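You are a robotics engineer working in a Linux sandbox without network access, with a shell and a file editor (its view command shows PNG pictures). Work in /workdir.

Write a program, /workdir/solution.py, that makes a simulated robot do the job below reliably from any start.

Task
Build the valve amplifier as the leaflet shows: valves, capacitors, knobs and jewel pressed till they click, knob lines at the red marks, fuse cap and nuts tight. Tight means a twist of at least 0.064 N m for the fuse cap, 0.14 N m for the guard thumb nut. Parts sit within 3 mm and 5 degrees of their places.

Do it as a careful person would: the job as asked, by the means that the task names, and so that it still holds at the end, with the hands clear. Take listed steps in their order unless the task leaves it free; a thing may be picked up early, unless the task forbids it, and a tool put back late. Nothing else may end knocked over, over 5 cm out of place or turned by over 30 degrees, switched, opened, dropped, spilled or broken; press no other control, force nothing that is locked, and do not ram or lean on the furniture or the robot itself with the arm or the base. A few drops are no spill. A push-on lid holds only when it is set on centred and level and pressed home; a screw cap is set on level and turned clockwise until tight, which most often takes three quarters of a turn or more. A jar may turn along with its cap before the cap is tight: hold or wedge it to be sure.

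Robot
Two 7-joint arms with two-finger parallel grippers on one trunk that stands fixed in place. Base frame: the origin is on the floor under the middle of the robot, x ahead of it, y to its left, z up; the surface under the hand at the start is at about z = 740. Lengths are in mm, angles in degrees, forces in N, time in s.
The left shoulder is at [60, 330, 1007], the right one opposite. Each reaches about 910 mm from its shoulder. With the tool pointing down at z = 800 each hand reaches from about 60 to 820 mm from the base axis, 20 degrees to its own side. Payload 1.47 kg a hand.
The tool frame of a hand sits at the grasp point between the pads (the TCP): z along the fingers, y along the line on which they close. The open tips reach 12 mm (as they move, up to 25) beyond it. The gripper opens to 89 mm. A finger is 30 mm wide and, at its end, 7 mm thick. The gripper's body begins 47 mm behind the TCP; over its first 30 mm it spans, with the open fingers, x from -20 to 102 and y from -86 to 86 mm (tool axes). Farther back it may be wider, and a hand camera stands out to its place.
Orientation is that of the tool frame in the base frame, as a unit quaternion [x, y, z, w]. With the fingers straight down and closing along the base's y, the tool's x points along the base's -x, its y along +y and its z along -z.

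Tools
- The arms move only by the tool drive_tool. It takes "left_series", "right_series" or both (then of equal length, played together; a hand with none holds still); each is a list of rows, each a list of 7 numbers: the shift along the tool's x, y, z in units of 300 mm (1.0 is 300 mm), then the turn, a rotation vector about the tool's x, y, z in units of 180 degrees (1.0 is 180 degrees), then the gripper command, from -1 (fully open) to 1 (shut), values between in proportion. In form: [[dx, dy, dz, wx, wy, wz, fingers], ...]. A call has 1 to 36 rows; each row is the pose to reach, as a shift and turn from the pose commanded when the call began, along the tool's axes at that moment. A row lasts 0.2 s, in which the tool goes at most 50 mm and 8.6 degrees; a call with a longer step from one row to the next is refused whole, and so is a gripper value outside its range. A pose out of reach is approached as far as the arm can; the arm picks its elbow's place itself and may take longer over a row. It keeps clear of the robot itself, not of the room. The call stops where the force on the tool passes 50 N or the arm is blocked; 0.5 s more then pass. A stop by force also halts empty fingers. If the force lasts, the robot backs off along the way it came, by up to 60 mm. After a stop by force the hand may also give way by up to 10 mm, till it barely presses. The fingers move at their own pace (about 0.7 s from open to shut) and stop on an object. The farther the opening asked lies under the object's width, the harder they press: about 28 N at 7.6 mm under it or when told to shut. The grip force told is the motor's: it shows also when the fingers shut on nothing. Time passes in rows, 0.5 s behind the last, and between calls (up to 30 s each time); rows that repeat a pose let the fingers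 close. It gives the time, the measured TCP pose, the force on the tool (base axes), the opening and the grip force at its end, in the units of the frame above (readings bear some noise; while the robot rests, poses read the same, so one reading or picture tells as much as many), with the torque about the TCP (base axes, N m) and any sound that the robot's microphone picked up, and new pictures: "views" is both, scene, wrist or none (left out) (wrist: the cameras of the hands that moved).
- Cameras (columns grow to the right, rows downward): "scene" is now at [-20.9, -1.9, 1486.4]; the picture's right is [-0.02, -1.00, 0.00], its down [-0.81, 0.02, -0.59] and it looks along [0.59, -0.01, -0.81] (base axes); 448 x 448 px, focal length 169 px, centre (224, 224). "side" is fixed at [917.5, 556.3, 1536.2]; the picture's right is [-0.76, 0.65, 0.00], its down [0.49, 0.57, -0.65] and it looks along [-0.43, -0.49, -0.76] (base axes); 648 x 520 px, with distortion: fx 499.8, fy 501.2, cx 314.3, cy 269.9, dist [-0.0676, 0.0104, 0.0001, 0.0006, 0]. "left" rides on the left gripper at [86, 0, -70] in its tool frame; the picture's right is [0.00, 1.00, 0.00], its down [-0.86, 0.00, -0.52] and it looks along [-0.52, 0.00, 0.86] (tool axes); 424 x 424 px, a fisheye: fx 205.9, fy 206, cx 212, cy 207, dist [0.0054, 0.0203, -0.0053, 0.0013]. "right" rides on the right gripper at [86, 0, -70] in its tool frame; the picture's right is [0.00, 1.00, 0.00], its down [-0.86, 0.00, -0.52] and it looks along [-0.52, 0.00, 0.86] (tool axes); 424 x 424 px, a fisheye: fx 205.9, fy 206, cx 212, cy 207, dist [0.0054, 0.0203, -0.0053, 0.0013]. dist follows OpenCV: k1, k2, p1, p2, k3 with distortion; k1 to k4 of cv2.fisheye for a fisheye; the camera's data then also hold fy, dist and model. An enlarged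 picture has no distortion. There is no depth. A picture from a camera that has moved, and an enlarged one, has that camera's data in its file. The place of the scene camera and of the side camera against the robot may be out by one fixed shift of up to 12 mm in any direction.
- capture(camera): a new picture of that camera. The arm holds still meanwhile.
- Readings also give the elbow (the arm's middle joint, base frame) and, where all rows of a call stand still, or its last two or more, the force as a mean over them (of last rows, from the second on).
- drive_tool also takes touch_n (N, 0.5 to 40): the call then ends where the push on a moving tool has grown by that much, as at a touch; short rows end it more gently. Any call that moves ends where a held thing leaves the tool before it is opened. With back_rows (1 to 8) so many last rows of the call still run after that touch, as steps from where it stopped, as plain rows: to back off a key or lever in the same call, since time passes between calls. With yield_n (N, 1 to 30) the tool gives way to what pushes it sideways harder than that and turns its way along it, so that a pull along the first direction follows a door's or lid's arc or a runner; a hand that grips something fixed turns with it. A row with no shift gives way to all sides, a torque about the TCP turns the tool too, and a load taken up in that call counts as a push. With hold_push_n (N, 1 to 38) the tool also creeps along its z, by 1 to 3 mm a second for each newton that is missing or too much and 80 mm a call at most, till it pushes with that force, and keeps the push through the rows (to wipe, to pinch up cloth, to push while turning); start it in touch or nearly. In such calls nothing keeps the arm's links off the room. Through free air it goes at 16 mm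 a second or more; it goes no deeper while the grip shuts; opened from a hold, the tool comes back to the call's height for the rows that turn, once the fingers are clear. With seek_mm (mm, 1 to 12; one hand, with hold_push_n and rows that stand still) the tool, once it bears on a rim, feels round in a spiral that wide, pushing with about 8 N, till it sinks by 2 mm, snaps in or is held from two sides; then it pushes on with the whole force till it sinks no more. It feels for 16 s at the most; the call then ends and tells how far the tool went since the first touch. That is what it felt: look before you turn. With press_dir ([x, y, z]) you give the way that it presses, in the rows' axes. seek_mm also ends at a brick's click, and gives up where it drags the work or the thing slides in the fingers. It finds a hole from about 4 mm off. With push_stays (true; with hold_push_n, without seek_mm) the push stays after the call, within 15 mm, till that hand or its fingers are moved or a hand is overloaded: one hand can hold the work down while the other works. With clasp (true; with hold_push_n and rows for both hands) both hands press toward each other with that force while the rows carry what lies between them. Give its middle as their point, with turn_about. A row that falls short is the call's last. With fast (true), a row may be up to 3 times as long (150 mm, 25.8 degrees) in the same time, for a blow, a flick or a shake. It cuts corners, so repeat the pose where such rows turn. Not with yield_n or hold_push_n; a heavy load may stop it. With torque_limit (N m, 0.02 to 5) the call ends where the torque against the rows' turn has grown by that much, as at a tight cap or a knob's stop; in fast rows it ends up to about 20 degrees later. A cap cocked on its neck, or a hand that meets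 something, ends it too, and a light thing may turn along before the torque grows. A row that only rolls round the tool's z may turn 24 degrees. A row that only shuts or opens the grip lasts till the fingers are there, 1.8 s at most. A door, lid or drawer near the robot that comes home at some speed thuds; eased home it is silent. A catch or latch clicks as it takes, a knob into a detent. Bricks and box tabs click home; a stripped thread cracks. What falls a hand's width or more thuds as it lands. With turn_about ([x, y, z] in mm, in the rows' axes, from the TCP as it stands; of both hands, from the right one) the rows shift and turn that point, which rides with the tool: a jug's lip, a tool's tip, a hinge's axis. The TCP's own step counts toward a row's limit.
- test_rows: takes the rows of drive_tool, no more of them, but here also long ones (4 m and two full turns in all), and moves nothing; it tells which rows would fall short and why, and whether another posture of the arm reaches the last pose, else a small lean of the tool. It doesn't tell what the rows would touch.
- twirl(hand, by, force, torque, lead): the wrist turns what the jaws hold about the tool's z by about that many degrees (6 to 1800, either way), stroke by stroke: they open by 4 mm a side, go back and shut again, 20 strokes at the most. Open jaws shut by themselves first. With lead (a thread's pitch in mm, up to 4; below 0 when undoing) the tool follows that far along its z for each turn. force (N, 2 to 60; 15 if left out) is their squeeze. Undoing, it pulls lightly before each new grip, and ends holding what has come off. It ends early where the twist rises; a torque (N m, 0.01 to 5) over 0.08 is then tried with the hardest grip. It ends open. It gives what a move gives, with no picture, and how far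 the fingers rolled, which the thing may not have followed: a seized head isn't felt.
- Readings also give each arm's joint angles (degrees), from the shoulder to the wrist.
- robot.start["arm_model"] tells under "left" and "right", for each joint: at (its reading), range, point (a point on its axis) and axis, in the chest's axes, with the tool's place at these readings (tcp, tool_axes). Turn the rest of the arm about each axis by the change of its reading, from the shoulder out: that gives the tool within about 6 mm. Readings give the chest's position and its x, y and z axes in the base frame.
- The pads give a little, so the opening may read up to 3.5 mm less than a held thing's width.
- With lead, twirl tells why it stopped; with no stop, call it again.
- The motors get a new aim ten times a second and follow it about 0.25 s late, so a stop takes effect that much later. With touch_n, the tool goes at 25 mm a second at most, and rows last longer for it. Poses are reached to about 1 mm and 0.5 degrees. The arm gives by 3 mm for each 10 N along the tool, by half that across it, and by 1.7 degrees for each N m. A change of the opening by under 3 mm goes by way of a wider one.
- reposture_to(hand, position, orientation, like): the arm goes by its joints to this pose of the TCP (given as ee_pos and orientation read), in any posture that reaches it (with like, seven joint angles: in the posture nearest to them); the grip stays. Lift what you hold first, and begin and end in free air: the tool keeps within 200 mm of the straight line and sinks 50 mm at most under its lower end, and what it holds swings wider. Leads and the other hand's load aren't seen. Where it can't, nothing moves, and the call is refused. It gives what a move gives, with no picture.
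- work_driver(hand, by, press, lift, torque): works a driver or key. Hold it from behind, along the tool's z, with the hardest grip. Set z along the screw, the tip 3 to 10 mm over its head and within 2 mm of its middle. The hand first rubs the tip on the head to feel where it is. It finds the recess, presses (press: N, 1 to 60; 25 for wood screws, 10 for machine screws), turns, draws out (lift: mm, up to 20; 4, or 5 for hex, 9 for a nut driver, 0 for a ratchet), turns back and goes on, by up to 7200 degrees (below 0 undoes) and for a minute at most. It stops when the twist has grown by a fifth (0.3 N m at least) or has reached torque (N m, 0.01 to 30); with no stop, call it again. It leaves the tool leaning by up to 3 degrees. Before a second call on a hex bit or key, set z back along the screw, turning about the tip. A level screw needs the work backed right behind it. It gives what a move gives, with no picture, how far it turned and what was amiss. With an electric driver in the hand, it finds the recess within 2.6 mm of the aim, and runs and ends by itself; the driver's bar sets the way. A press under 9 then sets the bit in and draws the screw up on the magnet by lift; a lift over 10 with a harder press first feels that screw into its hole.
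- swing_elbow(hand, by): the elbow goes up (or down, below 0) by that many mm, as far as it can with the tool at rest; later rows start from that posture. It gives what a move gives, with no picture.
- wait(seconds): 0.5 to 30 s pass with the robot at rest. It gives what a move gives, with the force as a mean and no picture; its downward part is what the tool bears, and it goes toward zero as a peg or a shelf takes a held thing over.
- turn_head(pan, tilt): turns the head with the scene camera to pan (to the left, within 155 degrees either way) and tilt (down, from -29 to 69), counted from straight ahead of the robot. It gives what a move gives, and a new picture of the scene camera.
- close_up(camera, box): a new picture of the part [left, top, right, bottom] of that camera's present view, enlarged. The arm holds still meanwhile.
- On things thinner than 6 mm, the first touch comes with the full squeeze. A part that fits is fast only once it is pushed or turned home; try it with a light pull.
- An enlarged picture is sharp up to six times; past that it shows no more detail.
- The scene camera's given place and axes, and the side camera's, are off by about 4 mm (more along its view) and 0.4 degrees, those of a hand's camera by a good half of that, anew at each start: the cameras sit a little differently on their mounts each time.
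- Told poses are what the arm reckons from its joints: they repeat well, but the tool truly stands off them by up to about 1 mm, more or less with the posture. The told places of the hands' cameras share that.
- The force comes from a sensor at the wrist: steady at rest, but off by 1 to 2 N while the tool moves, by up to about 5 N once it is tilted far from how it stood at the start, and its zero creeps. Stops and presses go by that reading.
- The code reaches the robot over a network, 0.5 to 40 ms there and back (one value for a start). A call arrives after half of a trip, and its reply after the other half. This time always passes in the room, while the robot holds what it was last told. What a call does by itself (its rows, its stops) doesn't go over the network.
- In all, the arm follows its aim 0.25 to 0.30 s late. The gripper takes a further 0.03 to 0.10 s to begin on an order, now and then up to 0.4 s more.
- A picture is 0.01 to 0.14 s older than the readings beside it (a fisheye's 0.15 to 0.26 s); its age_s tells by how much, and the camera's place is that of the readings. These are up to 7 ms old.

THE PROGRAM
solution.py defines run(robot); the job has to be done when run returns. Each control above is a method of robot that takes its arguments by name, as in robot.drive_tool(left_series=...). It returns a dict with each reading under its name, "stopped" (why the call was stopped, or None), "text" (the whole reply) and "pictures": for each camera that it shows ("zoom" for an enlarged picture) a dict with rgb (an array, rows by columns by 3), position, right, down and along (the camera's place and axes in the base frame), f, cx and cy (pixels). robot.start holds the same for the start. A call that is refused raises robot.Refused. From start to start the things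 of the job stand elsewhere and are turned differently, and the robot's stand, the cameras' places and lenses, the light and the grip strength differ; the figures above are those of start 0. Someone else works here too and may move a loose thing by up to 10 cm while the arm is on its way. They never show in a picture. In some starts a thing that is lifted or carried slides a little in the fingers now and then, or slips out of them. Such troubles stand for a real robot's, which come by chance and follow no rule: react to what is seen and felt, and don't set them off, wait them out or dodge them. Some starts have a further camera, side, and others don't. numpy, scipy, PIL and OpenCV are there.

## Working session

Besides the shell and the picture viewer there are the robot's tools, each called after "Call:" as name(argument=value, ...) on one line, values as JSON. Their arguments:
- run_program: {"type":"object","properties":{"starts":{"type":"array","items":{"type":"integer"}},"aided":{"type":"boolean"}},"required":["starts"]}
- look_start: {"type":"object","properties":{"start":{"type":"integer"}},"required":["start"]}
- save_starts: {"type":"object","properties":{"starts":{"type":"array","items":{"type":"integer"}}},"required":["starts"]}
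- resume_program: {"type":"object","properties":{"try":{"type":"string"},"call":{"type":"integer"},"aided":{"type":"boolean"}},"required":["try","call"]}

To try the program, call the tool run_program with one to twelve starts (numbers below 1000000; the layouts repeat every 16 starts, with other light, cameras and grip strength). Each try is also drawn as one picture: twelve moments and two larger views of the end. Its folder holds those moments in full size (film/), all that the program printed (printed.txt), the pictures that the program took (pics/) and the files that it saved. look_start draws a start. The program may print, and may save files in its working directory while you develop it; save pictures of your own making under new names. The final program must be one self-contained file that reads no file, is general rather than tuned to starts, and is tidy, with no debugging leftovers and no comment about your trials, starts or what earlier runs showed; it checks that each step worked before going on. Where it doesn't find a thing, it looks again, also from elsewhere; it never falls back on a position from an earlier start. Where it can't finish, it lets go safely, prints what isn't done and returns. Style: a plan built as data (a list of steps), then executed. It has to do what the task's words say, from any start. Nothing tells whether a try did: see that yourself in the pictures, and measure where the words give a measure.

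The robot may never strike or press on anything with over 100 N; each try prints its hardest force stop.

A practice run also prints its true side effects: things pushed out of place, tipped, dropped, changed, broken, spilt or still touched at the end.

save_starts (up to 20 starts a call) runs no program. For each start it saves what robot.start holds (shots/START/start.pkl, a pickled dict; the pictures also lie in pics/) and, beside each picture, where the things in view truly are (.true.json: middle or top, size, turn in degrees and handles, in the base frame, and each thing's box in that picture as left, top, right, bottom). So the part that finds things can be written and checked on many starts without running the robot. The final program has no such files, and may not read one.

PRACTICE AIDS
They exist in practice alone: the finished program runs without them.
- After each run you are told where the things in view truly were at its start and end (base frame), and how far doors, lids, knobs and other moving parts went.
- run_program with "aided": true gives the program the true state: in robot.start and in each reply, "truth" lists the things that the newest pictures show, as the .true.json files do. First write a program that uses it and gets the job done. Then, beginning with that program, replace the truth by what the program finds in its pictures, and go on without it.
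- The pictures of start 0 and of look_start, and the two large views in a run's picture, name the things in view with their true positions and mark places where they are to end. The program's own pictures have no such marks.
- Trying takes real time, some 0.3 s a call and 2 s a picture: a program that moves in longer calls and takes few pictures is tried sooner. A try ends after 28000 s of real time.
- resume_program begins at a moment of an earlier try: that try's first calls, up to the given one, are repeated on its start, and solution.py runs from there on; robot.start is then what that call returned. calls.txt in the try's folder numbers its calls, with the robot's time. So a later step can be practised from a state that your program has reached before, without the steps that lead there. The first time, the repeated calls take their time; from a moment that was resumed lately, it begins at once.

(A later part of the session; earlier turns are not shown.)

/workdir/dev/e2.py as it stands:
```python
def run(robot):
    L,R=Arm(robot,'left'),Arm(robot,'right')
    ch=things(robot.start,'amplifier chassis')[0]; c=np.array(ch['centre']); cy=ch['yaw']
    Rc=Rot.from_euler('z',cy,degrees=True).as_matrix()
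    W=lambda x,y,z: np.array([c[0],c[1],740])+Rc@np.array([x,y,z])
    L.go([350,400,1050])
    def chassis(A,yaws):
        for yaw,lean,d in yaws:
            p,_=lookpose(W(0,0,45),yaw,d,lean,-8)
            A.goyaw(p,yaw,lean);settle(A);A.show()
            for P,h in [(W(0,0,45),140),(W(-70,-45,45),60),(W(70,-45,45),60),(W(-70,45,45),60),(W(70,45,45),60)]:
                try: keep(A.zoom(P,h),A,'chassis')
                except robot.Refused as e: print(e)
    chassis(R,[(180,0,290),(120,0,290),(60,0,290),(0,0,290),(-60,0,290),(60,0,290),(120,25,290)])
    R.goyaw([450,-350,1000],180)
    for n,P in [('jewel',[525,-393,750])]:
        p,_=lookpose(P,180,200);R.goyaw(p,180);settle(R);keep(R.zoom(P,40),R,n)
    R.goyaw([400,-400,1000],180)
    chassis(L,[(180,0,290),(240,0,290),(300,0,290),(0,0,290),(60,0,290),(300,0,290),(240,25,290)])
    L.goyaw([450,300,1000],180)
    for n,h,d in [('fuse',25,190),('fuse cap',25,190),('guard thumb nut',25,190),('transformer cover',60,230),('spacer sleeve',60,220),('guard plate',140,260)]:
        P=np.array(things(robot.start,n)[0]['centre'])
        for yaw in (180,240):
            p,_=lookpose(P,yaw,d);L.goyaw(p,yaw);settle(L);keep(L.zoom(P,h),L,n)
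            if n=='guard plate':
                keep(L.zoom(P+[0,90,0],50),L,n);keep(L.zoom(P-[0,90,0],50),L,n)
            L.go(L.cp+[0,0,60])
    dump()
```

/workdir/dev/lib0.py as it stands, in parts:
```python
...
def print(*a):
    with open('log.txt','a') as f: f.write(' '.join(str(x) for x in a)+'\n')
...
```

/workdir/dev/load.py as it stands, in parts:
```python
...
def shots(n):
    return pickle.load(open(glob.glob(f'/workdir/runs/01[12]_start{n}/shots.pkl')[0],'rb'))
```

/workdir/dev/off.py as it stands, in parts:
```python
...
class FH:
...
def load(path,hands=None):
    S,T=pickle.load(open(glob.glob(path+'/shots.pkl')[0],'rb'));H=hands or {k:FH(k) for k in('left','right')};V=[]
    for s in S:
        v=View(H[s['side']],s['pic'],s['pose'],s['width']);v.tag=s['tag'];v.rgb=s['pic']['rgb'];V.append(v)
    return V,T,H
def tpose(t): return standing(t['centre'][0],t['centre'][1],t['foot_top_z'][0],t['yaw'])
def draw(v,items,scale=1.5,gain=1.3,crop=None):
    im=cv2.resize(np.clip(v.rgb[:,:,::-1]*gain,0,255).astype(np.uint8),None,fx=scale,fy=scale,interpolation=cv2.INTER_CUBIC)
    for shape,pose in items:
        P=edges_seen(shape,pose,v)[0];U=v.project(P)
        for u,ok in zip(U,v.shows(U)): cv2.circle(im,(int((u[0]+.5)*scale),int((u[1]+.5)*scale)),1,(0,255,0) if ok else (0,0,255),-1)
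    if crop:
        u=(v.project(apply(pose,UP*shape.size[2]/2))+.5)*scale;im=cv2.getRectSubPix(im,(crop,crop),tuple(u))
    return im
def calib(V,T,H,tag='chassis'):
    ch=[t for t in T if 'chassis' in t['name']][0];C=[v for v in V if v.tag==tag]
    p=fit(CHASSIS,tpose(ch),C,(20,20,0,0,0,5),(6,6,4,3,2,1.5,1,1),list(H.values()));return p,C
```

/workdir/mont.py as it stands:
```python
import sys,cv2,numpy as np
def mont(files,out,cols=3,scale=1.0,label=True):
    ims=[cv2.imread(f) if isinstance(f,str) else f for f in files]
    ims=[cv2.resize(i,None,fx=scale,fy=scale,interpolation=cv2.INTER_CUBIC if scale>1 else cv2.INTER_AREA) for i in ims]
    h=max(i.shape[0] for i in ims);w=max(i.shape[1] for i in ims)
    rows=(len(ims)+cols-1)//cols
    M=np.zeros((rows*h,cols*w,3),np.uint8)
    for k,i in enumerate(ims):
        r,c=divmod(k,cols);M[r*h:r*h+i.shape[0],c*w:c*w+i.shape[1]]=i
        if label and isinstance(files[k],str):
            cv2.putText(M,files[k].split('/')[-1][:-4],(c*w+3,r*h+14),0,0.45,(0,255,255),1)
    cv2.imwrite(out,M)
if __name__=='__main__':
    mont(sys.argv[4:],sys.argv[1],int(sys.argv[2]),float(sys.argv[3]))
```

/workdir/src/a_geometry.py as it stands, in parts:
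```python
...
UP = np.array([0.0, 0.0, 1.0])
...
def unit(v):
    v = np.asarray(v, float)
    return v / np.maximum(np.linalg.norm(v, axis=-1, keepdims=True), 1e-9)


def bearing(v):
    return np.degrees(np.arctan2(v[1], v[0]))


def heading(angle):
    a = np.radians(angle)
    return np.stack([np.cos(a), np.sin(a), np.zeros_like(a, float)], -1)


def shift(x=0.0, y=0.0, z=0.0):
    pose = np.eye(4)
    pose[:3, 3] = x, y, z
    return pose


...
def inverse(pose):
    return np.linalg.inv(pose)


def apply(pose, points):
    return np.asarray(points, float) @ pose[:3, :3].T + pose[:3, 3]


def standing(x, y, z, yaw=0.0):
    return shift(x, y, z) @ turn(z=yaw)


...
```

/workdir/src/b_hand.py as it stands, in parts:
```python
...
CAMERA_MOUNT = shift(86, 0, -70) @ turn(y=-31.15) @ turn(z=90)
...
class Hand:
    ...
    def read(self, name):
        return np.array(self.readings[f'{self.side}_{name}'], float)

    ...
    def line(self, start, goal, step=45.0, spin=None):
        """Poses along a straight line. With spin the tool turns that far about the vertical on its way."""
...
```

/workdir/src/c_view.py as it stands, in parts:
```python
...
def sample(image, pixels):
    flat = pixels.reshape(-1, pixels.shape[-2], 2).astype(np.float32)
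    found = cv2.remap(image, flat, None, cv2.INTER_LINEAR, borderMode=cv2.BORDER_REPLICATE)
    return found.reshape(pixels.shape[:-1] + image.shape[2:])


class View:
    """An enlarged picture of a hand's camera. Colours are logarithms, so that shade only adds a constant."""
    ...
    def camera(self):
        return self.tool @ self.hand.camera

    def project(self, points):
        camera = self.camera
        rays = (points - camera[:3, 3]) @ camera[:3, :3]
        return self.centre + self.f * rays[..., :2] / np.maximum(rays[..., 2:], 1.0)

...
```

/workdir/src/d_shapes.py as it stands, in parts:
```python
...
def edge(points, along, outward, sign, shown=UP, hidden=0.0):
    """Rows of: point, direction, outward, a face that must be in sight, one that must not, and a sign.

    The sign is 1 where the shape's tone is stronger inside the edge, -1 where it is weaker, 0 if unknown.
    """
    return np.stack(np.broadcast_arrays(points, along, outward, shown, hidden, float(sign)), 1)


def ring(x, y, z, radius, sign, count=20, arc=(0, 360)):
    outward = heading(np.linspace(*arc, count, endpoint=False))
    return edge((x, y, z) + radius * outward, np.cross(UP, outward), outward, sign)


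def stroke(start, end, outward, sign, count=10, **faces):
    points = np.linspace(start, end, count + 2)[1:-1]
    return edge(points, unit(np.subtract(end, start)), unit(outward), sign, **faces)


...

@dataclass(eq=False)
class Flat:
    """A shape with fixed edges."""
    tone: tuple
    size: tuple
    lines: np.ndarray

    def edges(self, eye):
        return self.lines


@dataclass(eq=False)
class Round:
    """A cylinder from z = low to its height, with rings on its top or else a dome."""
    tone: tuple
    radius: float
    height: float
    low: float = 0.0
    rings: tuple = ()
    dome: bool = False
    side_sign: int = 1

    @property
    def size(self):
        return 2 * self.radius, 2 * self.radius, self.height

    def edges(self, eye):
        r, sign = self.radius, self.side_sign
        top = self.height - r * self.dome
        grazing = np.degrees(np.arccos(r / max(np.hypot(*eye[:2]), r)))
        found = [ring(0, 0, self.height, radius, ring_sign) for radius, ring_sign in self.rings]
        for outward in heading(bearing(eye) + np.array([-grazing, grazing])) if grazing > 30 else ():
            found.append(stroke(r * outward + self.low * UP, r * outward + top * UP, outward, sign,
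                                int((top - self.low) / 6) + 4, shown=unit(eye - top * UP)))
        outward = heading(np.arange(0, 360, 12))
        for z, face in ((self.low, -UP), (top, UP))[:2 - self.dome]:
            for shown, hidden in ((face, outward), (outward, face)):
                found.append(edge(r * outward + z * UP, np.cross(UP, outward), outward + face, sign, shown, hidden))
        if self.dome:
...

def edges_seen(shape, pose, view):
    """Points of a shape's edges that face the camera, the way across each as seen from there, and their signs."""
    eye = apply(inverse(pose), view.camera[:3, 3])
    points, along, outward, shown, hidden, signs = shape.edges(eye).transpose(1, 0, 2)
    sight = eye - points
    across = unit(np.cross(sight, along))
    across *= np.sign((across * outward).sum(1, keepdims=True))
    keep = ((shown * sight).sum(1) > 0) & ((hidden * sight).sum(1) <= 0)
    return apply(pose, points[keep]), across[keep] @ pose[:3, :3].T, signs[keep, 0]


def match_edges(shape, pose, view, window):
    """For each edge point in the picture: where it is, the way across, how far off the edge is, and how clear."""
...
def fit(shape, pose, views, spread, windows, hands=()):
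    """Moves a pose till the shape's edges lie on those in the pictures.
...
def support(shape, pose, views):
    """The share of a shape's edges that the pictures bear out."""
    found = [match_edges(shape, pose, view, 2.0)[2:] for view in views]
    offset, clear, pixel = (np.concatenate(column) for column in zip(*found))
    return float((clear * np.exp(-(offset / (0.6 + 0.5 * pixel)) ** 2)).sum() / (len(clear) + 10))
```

View /workdir/v/a.png

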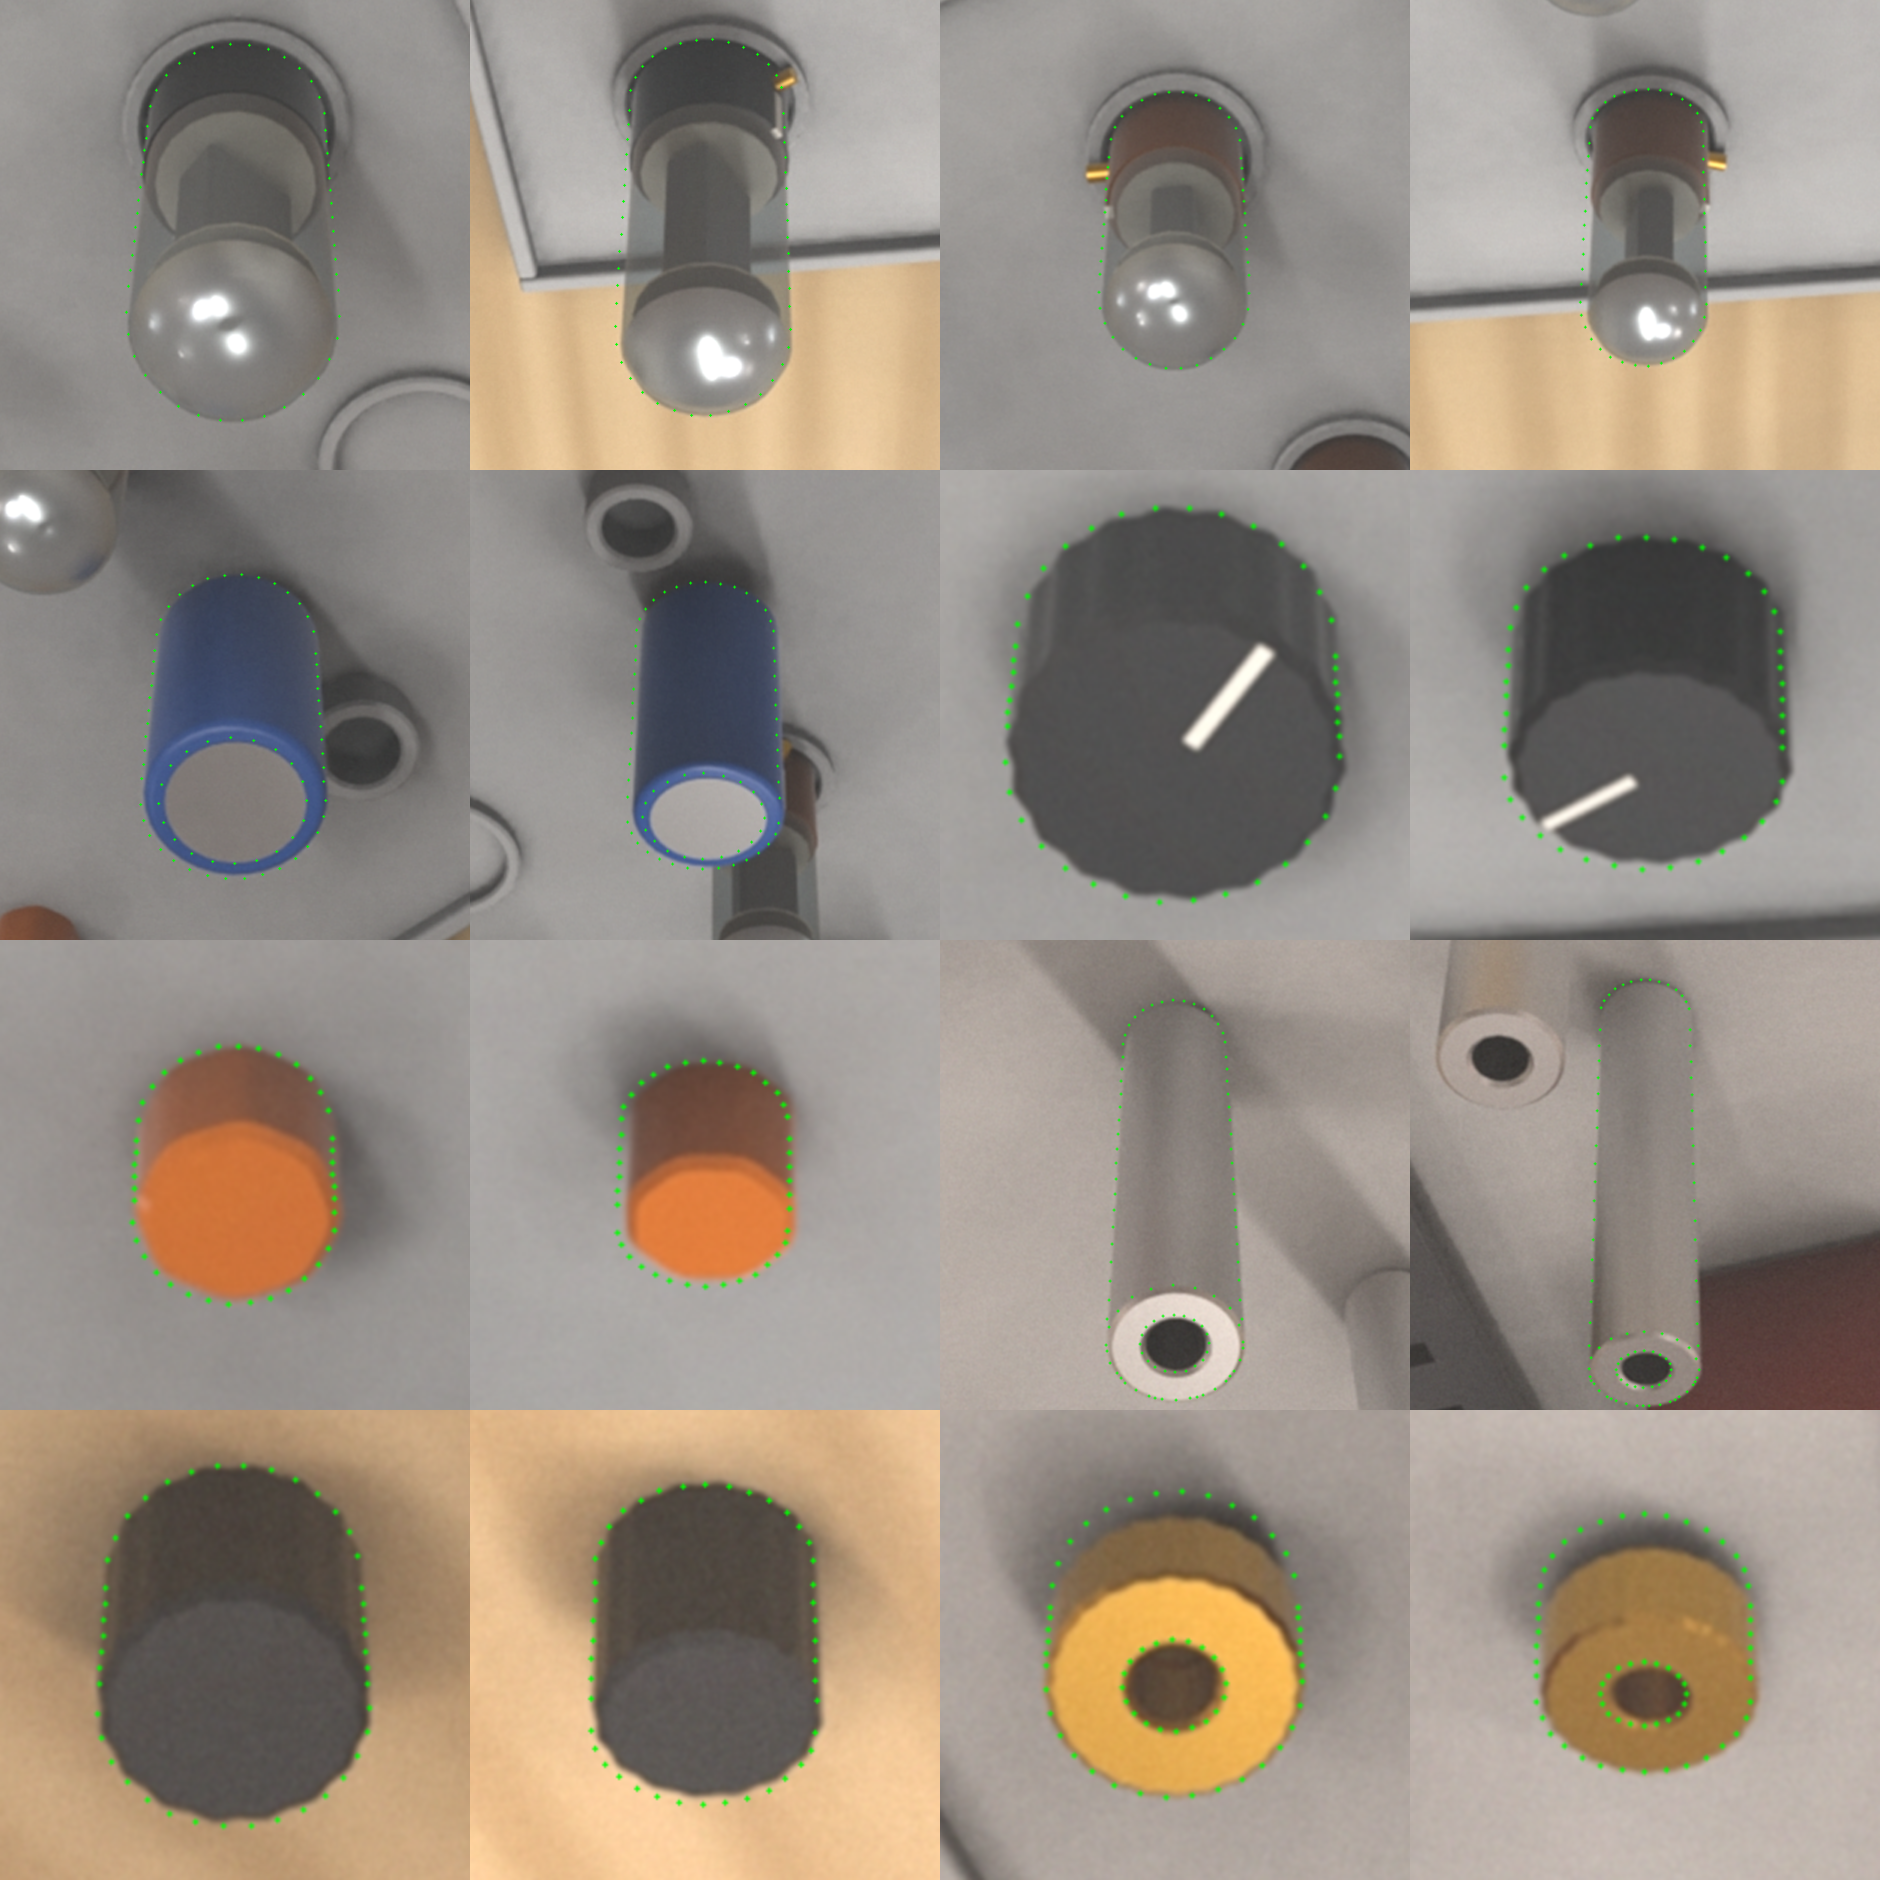

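```bash
cd /workdir && cat > dev/meas2.py <<'E'
exec(open('dev/off.py').read())
V,T,H=load('runs/013_start16');p,C=calib(V,T,H)
def resid(sh,q,U):
    tot=0
    for v in U:
        r=fit(sh,q,[v],(1,1,0,0,0,0),(1.5,1));P,a,off,cl,px=match_edges(sh,r,v,1.0);tot+=(cl*np.exp(-(off/.25)**2)).mean()
    return tot/len(U)
K={'large valve':(lambda a:Round(DARK,a[0],a[1],a[2],dome=True),[14,72,2]),'small valve':(lambda a:Round(DARK,a[0],a[1],a[2],dome=True),[10.5,55,2]),
'capacitor':(lambda a:Round(BLUE,a[0],a[1],a[2],((a[3],-1),)),[12.5,55,9,9.5]),'pointer knob':(lambda a:Round(DARK,a[0],a[1]),[13,18]),'jewel':(lambda a:Round(RED,a[0],a[1]),[8,14]),
'spacer sleeve':(lambda a:Round(BRIGHT,a[0],a[1],0,((a[0],1),(a[2],-1)),side_sign=0),[8,85,3.7]),'fuse cap':(lambda a:Round(DARK,a[0],a[1]),[10.5,22]),'guard thumb nut':(lambda a:Round(YELLOW,a[0],a[1],a[2],((a[3],-1),)),[10,14,4,4])}
for name,(mk,a) in K.items():
    U=[v for v in V if v.tag[0]==name];c,t=U[0].tag[1:];q=tpose(t) if t else standing(525,-410,746);a=np.array(a,float)
    q=fit(mk(a),q,U,(9,9,0,0,0,0),(6,4,3,2,1.5,1));best=resid(mk(a),q,U)
    for st in (.8,.4,.4,.2,.2,.1):
        for i in range(len(a)):
            for s in(-st,st):
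                b=a.copy();b[i]+=s;r=resid(mk(b),q,U)
                if r>best: best,a=r,b
    q=fit(mk(a),q,U,(9,9,2,0,0,0),(2,1.5,1));print(name,a,round(best,2),q[:3,3],c)
S=pickle.load(open('runs/005_start0/shots.pkl','rb'));print([(s['tag'],round(s['f']),s['w']) for s in S])
mont([s['rgb'][:,:,::-1] for s in S],'v/a.png',6,.75)
E
python3 dev/meas2.py
```

```text
large valve [13.4 71.   1.2] 0.38 [ 662.27 -258.94  745.35] [ 662. -260.  782.]
small valve [ 9.9 55.2  1.2] 0.4 [ 590.09 -262.53  747.92] [ 589. -262.  773.]
capacitor [12.3 54.6  8.8  9. ] 0.63 [ 592.14 -379.42  746.8 ] [ 593. -379.  773.]
pointer knob [13.  17.1] 0.72 [ 518.48 -266.33  746.89] [ 519. -266.  755.]
jewel [ 8.  12.8] 0.71 [ 525.61 -410.04  747.35] [ 525. -405.  752.]
spacer sleeve [ 8.  84.5  3.5] 0.65 [620.07 260.35 746.73] [620. 260. 788.]
fuse cap [10.5 21.2] 0.78 [420.21 209.15 741.08] [420. 210. 751.]
guard thumb nut [ 9.9 13.5  4.5  3.2] 0.71 [529.96 361.12 746.81] [530. 361. 753.]
[('capacitor', 548, 24.8), ('capacitor', 857, 24.8), ('capacitor', 1019, 34.5), ('large valve', 544, 27.2), ('large valve', 928, 26.8), ('large valve', 990, 37.5), ('small valve', 544, 20.0), ('small valve', 854, 20.0), ('small valve', 1007, 30.8), ('pointer knob', 546, 26.0), ('pointer knob', 707, 26.0), ('pointer knob', 999, 36.0), ('transformer cover', 548, 58.0), ('transformer cover', 813, 58.0), ('transformer cover', 920, 68.5), ('fuse', 548, 6.5), ('fuse', 804, 6.5), ('fuse', 1019, 16.0), ('spacer sleeve', 548, 16.0), ('spacer sleeve', 1018, 16.0), ('spacer sleeve', 703, 26.0)]
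```

View /workdir/v/a.png

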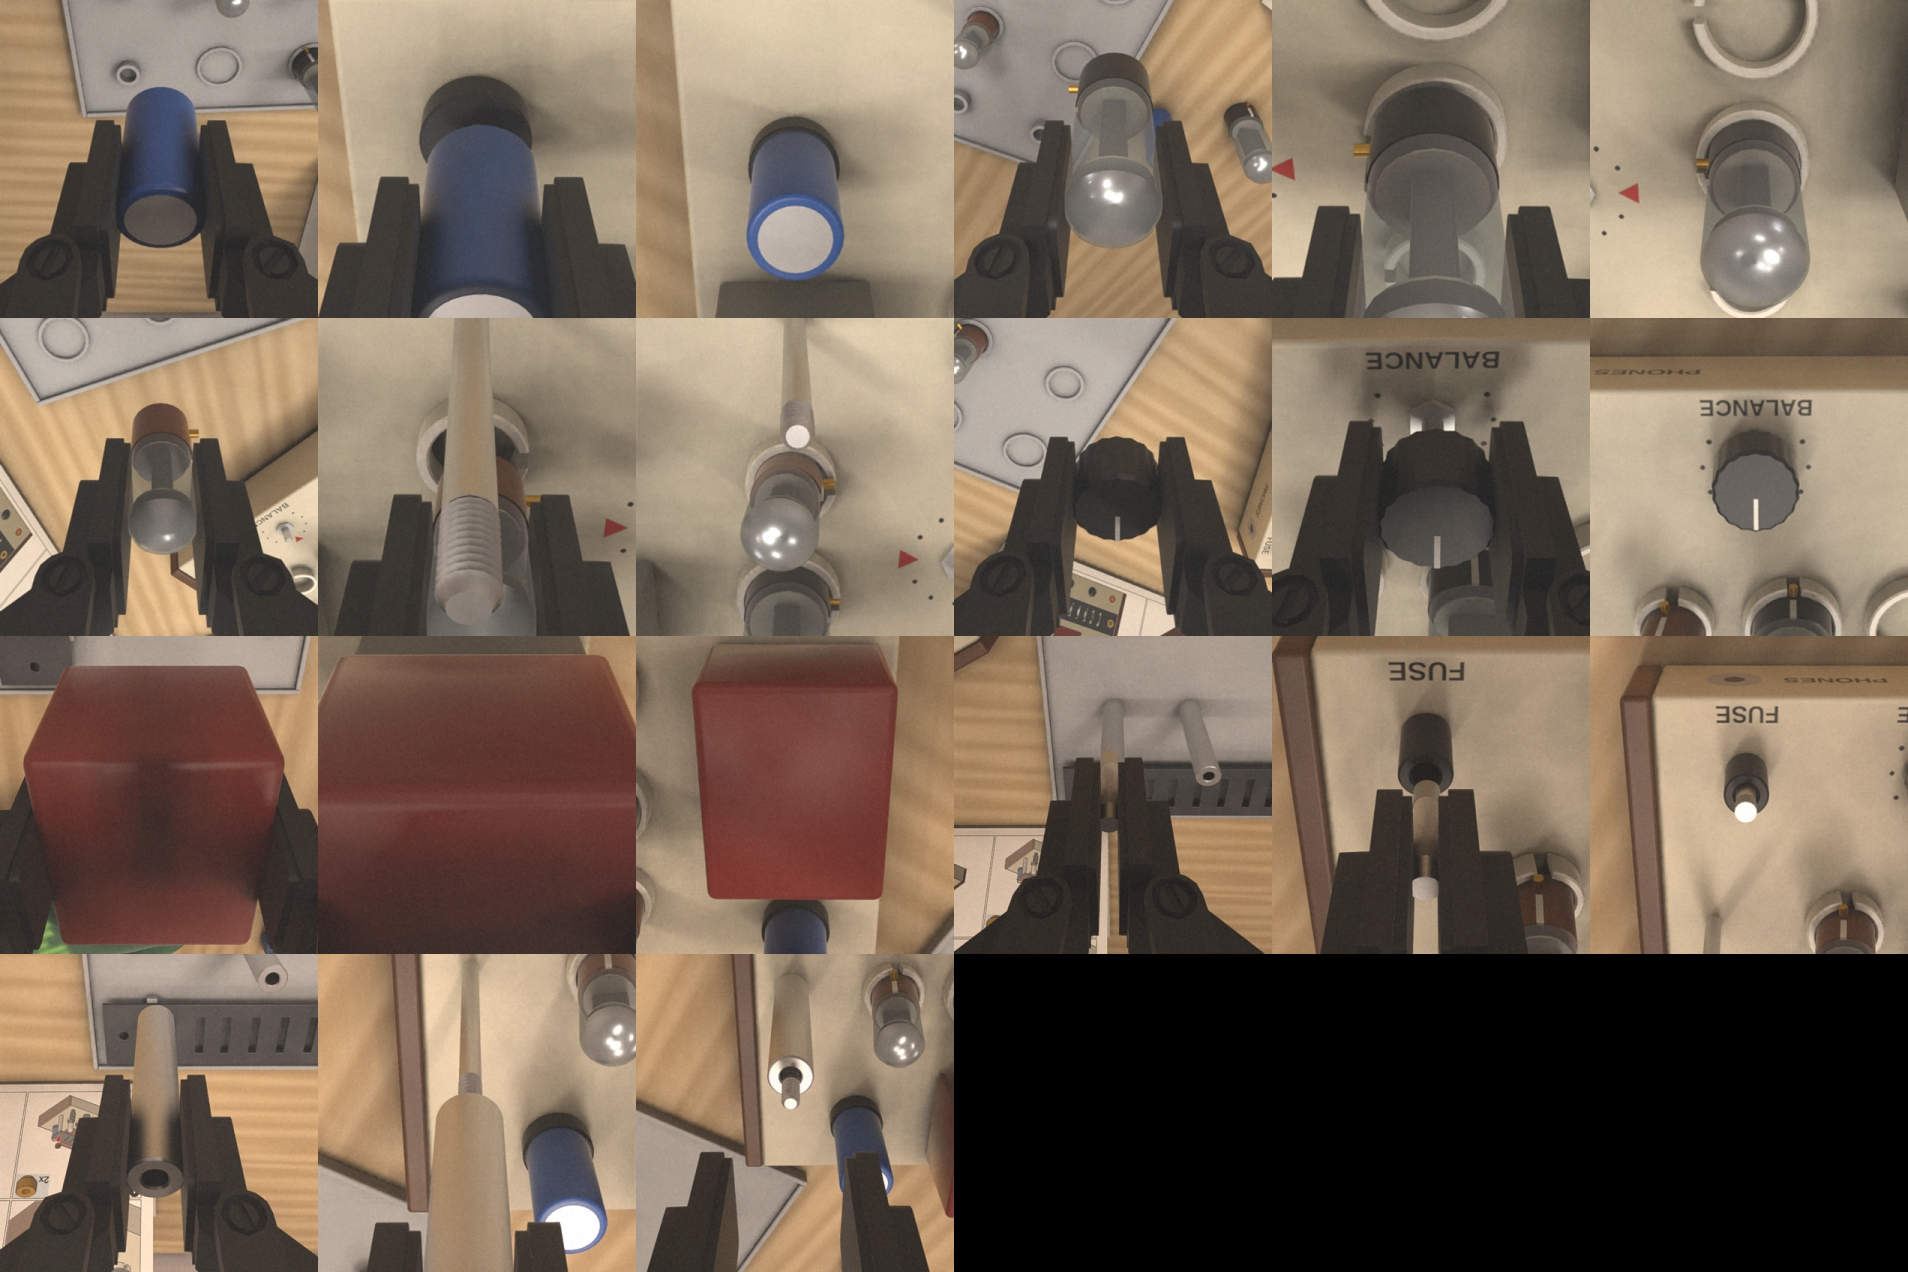

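```bash
cd /workdir && python3 - <<'E'
s=open('src/d_shapes.py').read()
a=s.index("@dataclass(eq=False)\nclass Round:");b=s.index("def edges_seen")
s=s[:a]+'''@dataclass(eq=False)
class Round:
    """Cylinders (radius, from, to) on top of each other, with rings (radius, sign) on the top or else a dome."""
    tone: tuple
    sections: tuple
    rings: tuple = ()
    dome: bool = False
    sign: int = 1

    @property
    def size(self):
        return 2 * self.sections[0][0], 2 * self.sections[0][0], self.sections[-1][2] + self.dome * self.sections[-1][0]

    def edges(self, eye):
        (foot, low, _), (head, _, top) = self.sections[0], self.sections[-1]
        around = heading(np.arange(0, 360, 12))
        along = np.cross(UP, around)
        found = [ring(0, 0, top, radius, sign) for radius, sign in self.rings]
        for radius, start, end in self.sections:
            grazing = np.degrees(np.arccos(radius / max(np.hypot(*eye[:2]), radius)))
            for outward in heading(bearing(eye) + np.array([-grazing, grazing])) if grazing > 30 else ():
                found.append(stroke(radius * outward + start * UP, radius * outward + end * UP, outward, self.sign,
                                    int((end - start) / 6) + 3, shown=unit(eye - end * UP)))
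            if end < top:
                found.append(edge(radius * around + end * UP, along, UP, self.sign, around - 0.3 * unit(eye)))
        for radius, z, face in ((foot, low, -UP), (head, top, UP))[:2 - self.dome]:
            for shown, hidden in ((face, around), (around, face)):
                found.append(edge(radius * around + z * UP, along, around + face, self.sign, shown, hidden))
        if self.dome:
            sight, sine = unit(eye - top * UP), head / np.linalg.norm(eye - top * UP)
            across = unit(np.cross(sight, UP + 1e-3))
            normals = sine * sight + np.sqrt(1 - sine ** 2) * around @ [across, np.cross(sight, across), sight]
            normals = normals[normals[:, 2] > 0]
            found.append(edge(top * UP + head * normals, unit(np.cross(sight, normals)), normals, self.sign, sight))
        return np.concatenate(found)


'''+s[b:]
open('src/d_shapes.py','w').write(s)
E
cat > dev/meas3.py <<'E'
exec(open('dev/off.py').read())
S=pickle.load(open('runs/005_start0/shots.pkl','rb'));h=FH('r');h.camera=shift(1.6,-.5,0)@CAMERA_MOUNT
W=[]
for s in S:
    T=shift(*s['p']);T[:3,:3]=s['R'];v=View(h,s,T,s['w']);v.clear[2:-2,2:-2]=1;v.rgb=s['rgb'];v.tag=s['tag'];W.append(v)
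def locate(sh,v,zs):
    best=None
    for dz in zs:
        q=standing(*(v.tool[:3,3]-[0,0,dz]));q=fit(sh,q,[v],(2,2,3,0,0,0),(3,2,1.5,1));r=support(sh,q,[v])
        if best is None or r>best[0]: best=(r,q)
    return best[1]
def resid(sh,Q,U):
    tot=0
    for v,q in zip(U,Q):
        r=fit(sh,q,[v],(2,2,3,0,0,0),(1.5,1,.7));P,a,off,cl,px=match_edges(sh,r,v,.8);tot+=(cl*np.exp(-(off/.25)**2)).mean()
    return tot/len(U)
ims=[]
for name,idx,mk,a in (('large',(3,4),lambda a:Round(DARK,((a[0],a[1],a[2]),(a[3],a[2],72-a[3])),dome=True),[14,0.3,20,13.5]),('small',(6,),lambda a:Round(DARK,((a[0],a[1],a[2]),(a[3],a[2],55-a[3])),dome=True),[10.5,.3,20,10])):
    a=np.array(a,float);U=[W[i] for i in idx];Q=[locate(mk(a),v,np.arange(35,80,3)) for v in U];best=resid(mk(a),Q,U)
    for st in (2,1,1,.4,.4,.2,.2,.1):
        for i in range(len(a)):
            for s in(-st,st):
                if st>.5 and i!=2: continue
                b=a.copy();b[i]+=s;r=resid(mk(b),Q,U)
                if r>best: best,a=r,b
    Q=[fit(mk(a),q,[v],(2,2,3,0,0,0),(1.5,1,.7)) for q,v in zip(Q,U)];print(name,a,best,[apply(inverse(v.tool),q[:3,3]) for q,v in zip(Q,U)])
    for q,v in zip(Q,U):
        ims.append(draw(v,[(mk(a),q)],1.45,1.3))
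        sg=-1 if name=='large' else 1
        Y,Z=np.meshgrid(np.arange(8,23,.05),np.arange(25,-5,-.05));P=q[:3,3]+sg*Y[...,None]*v.tool[:3,1]+Z[...,None]*UP
        im=np.ascontiguousarray(sample(v.rgb,v.project(P))[:,:,::-1])
        for z in range(0,25,5): cv2.line(im,(0,int((25-z)*20)),(300,int((25-z)*20)),(0,255,0));cv2.putText(im,str(z),(2,int((25-z)*20)-3),0,.5,(0,255,0))
        for y in(10,15,20): cv2.line(im,((y-8)*20,0),((y-8)*20,600),(0,255,0))
        ims.append(im)
V,T,H=load('runs/013_start16');p,C=calib(V,T,H)
U=[v for v in V if v.tag[0]=='guard plate'];q=tpose(U[0].tag[2])
for v in U[:3:2]:
    s=np.sign(apply(inverse(q),v.camera[:3,3]+v.camera[:3,:3]@np.r_[(212-v.centre)/v.f,1]*280)[0])
    X,Y=np.meshgrid(s*np.arange(135,35,-1/6),np.arange(40,-40,-1/6));im=np.clip(sample(v.rgb,v.project(apply(q,np.dstack([X,Y,0*X+4]))))[:,:,::-1]*2.,0,255).astype(np.uint8)
    for x in range(40,135,10): cv2.line(im,((135-x)*6,0),((135-x)*6,480),(0,255,0));cv2.putText(im,str(x),((135-x)*6,12),0,.4,(0,255,0))
    for y in range(-30,40,10): cv2.line(im,(0,(40-y)*6),(600,(40-y)*6),(0,255,0))
    ims.append(im)
mont([ims[0],ims[2],ims[4],np.hstack([ims[1],ims[3]]),ims[5],ims[6],ims[7]],'v/a.png',3)
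E
python3 dev/meas3.py
```

```text
large [13.9  0.2 18.9 13.4] 0.4986347846156939 [array([ 1.99,  0.5 , 68.06]), array([ 2.48,  0.03, 67.11])]
small [10.2  0.5 19.   9. ] 0.5721451490478401 [array([-0.77, -0.39, 55.29])]
```

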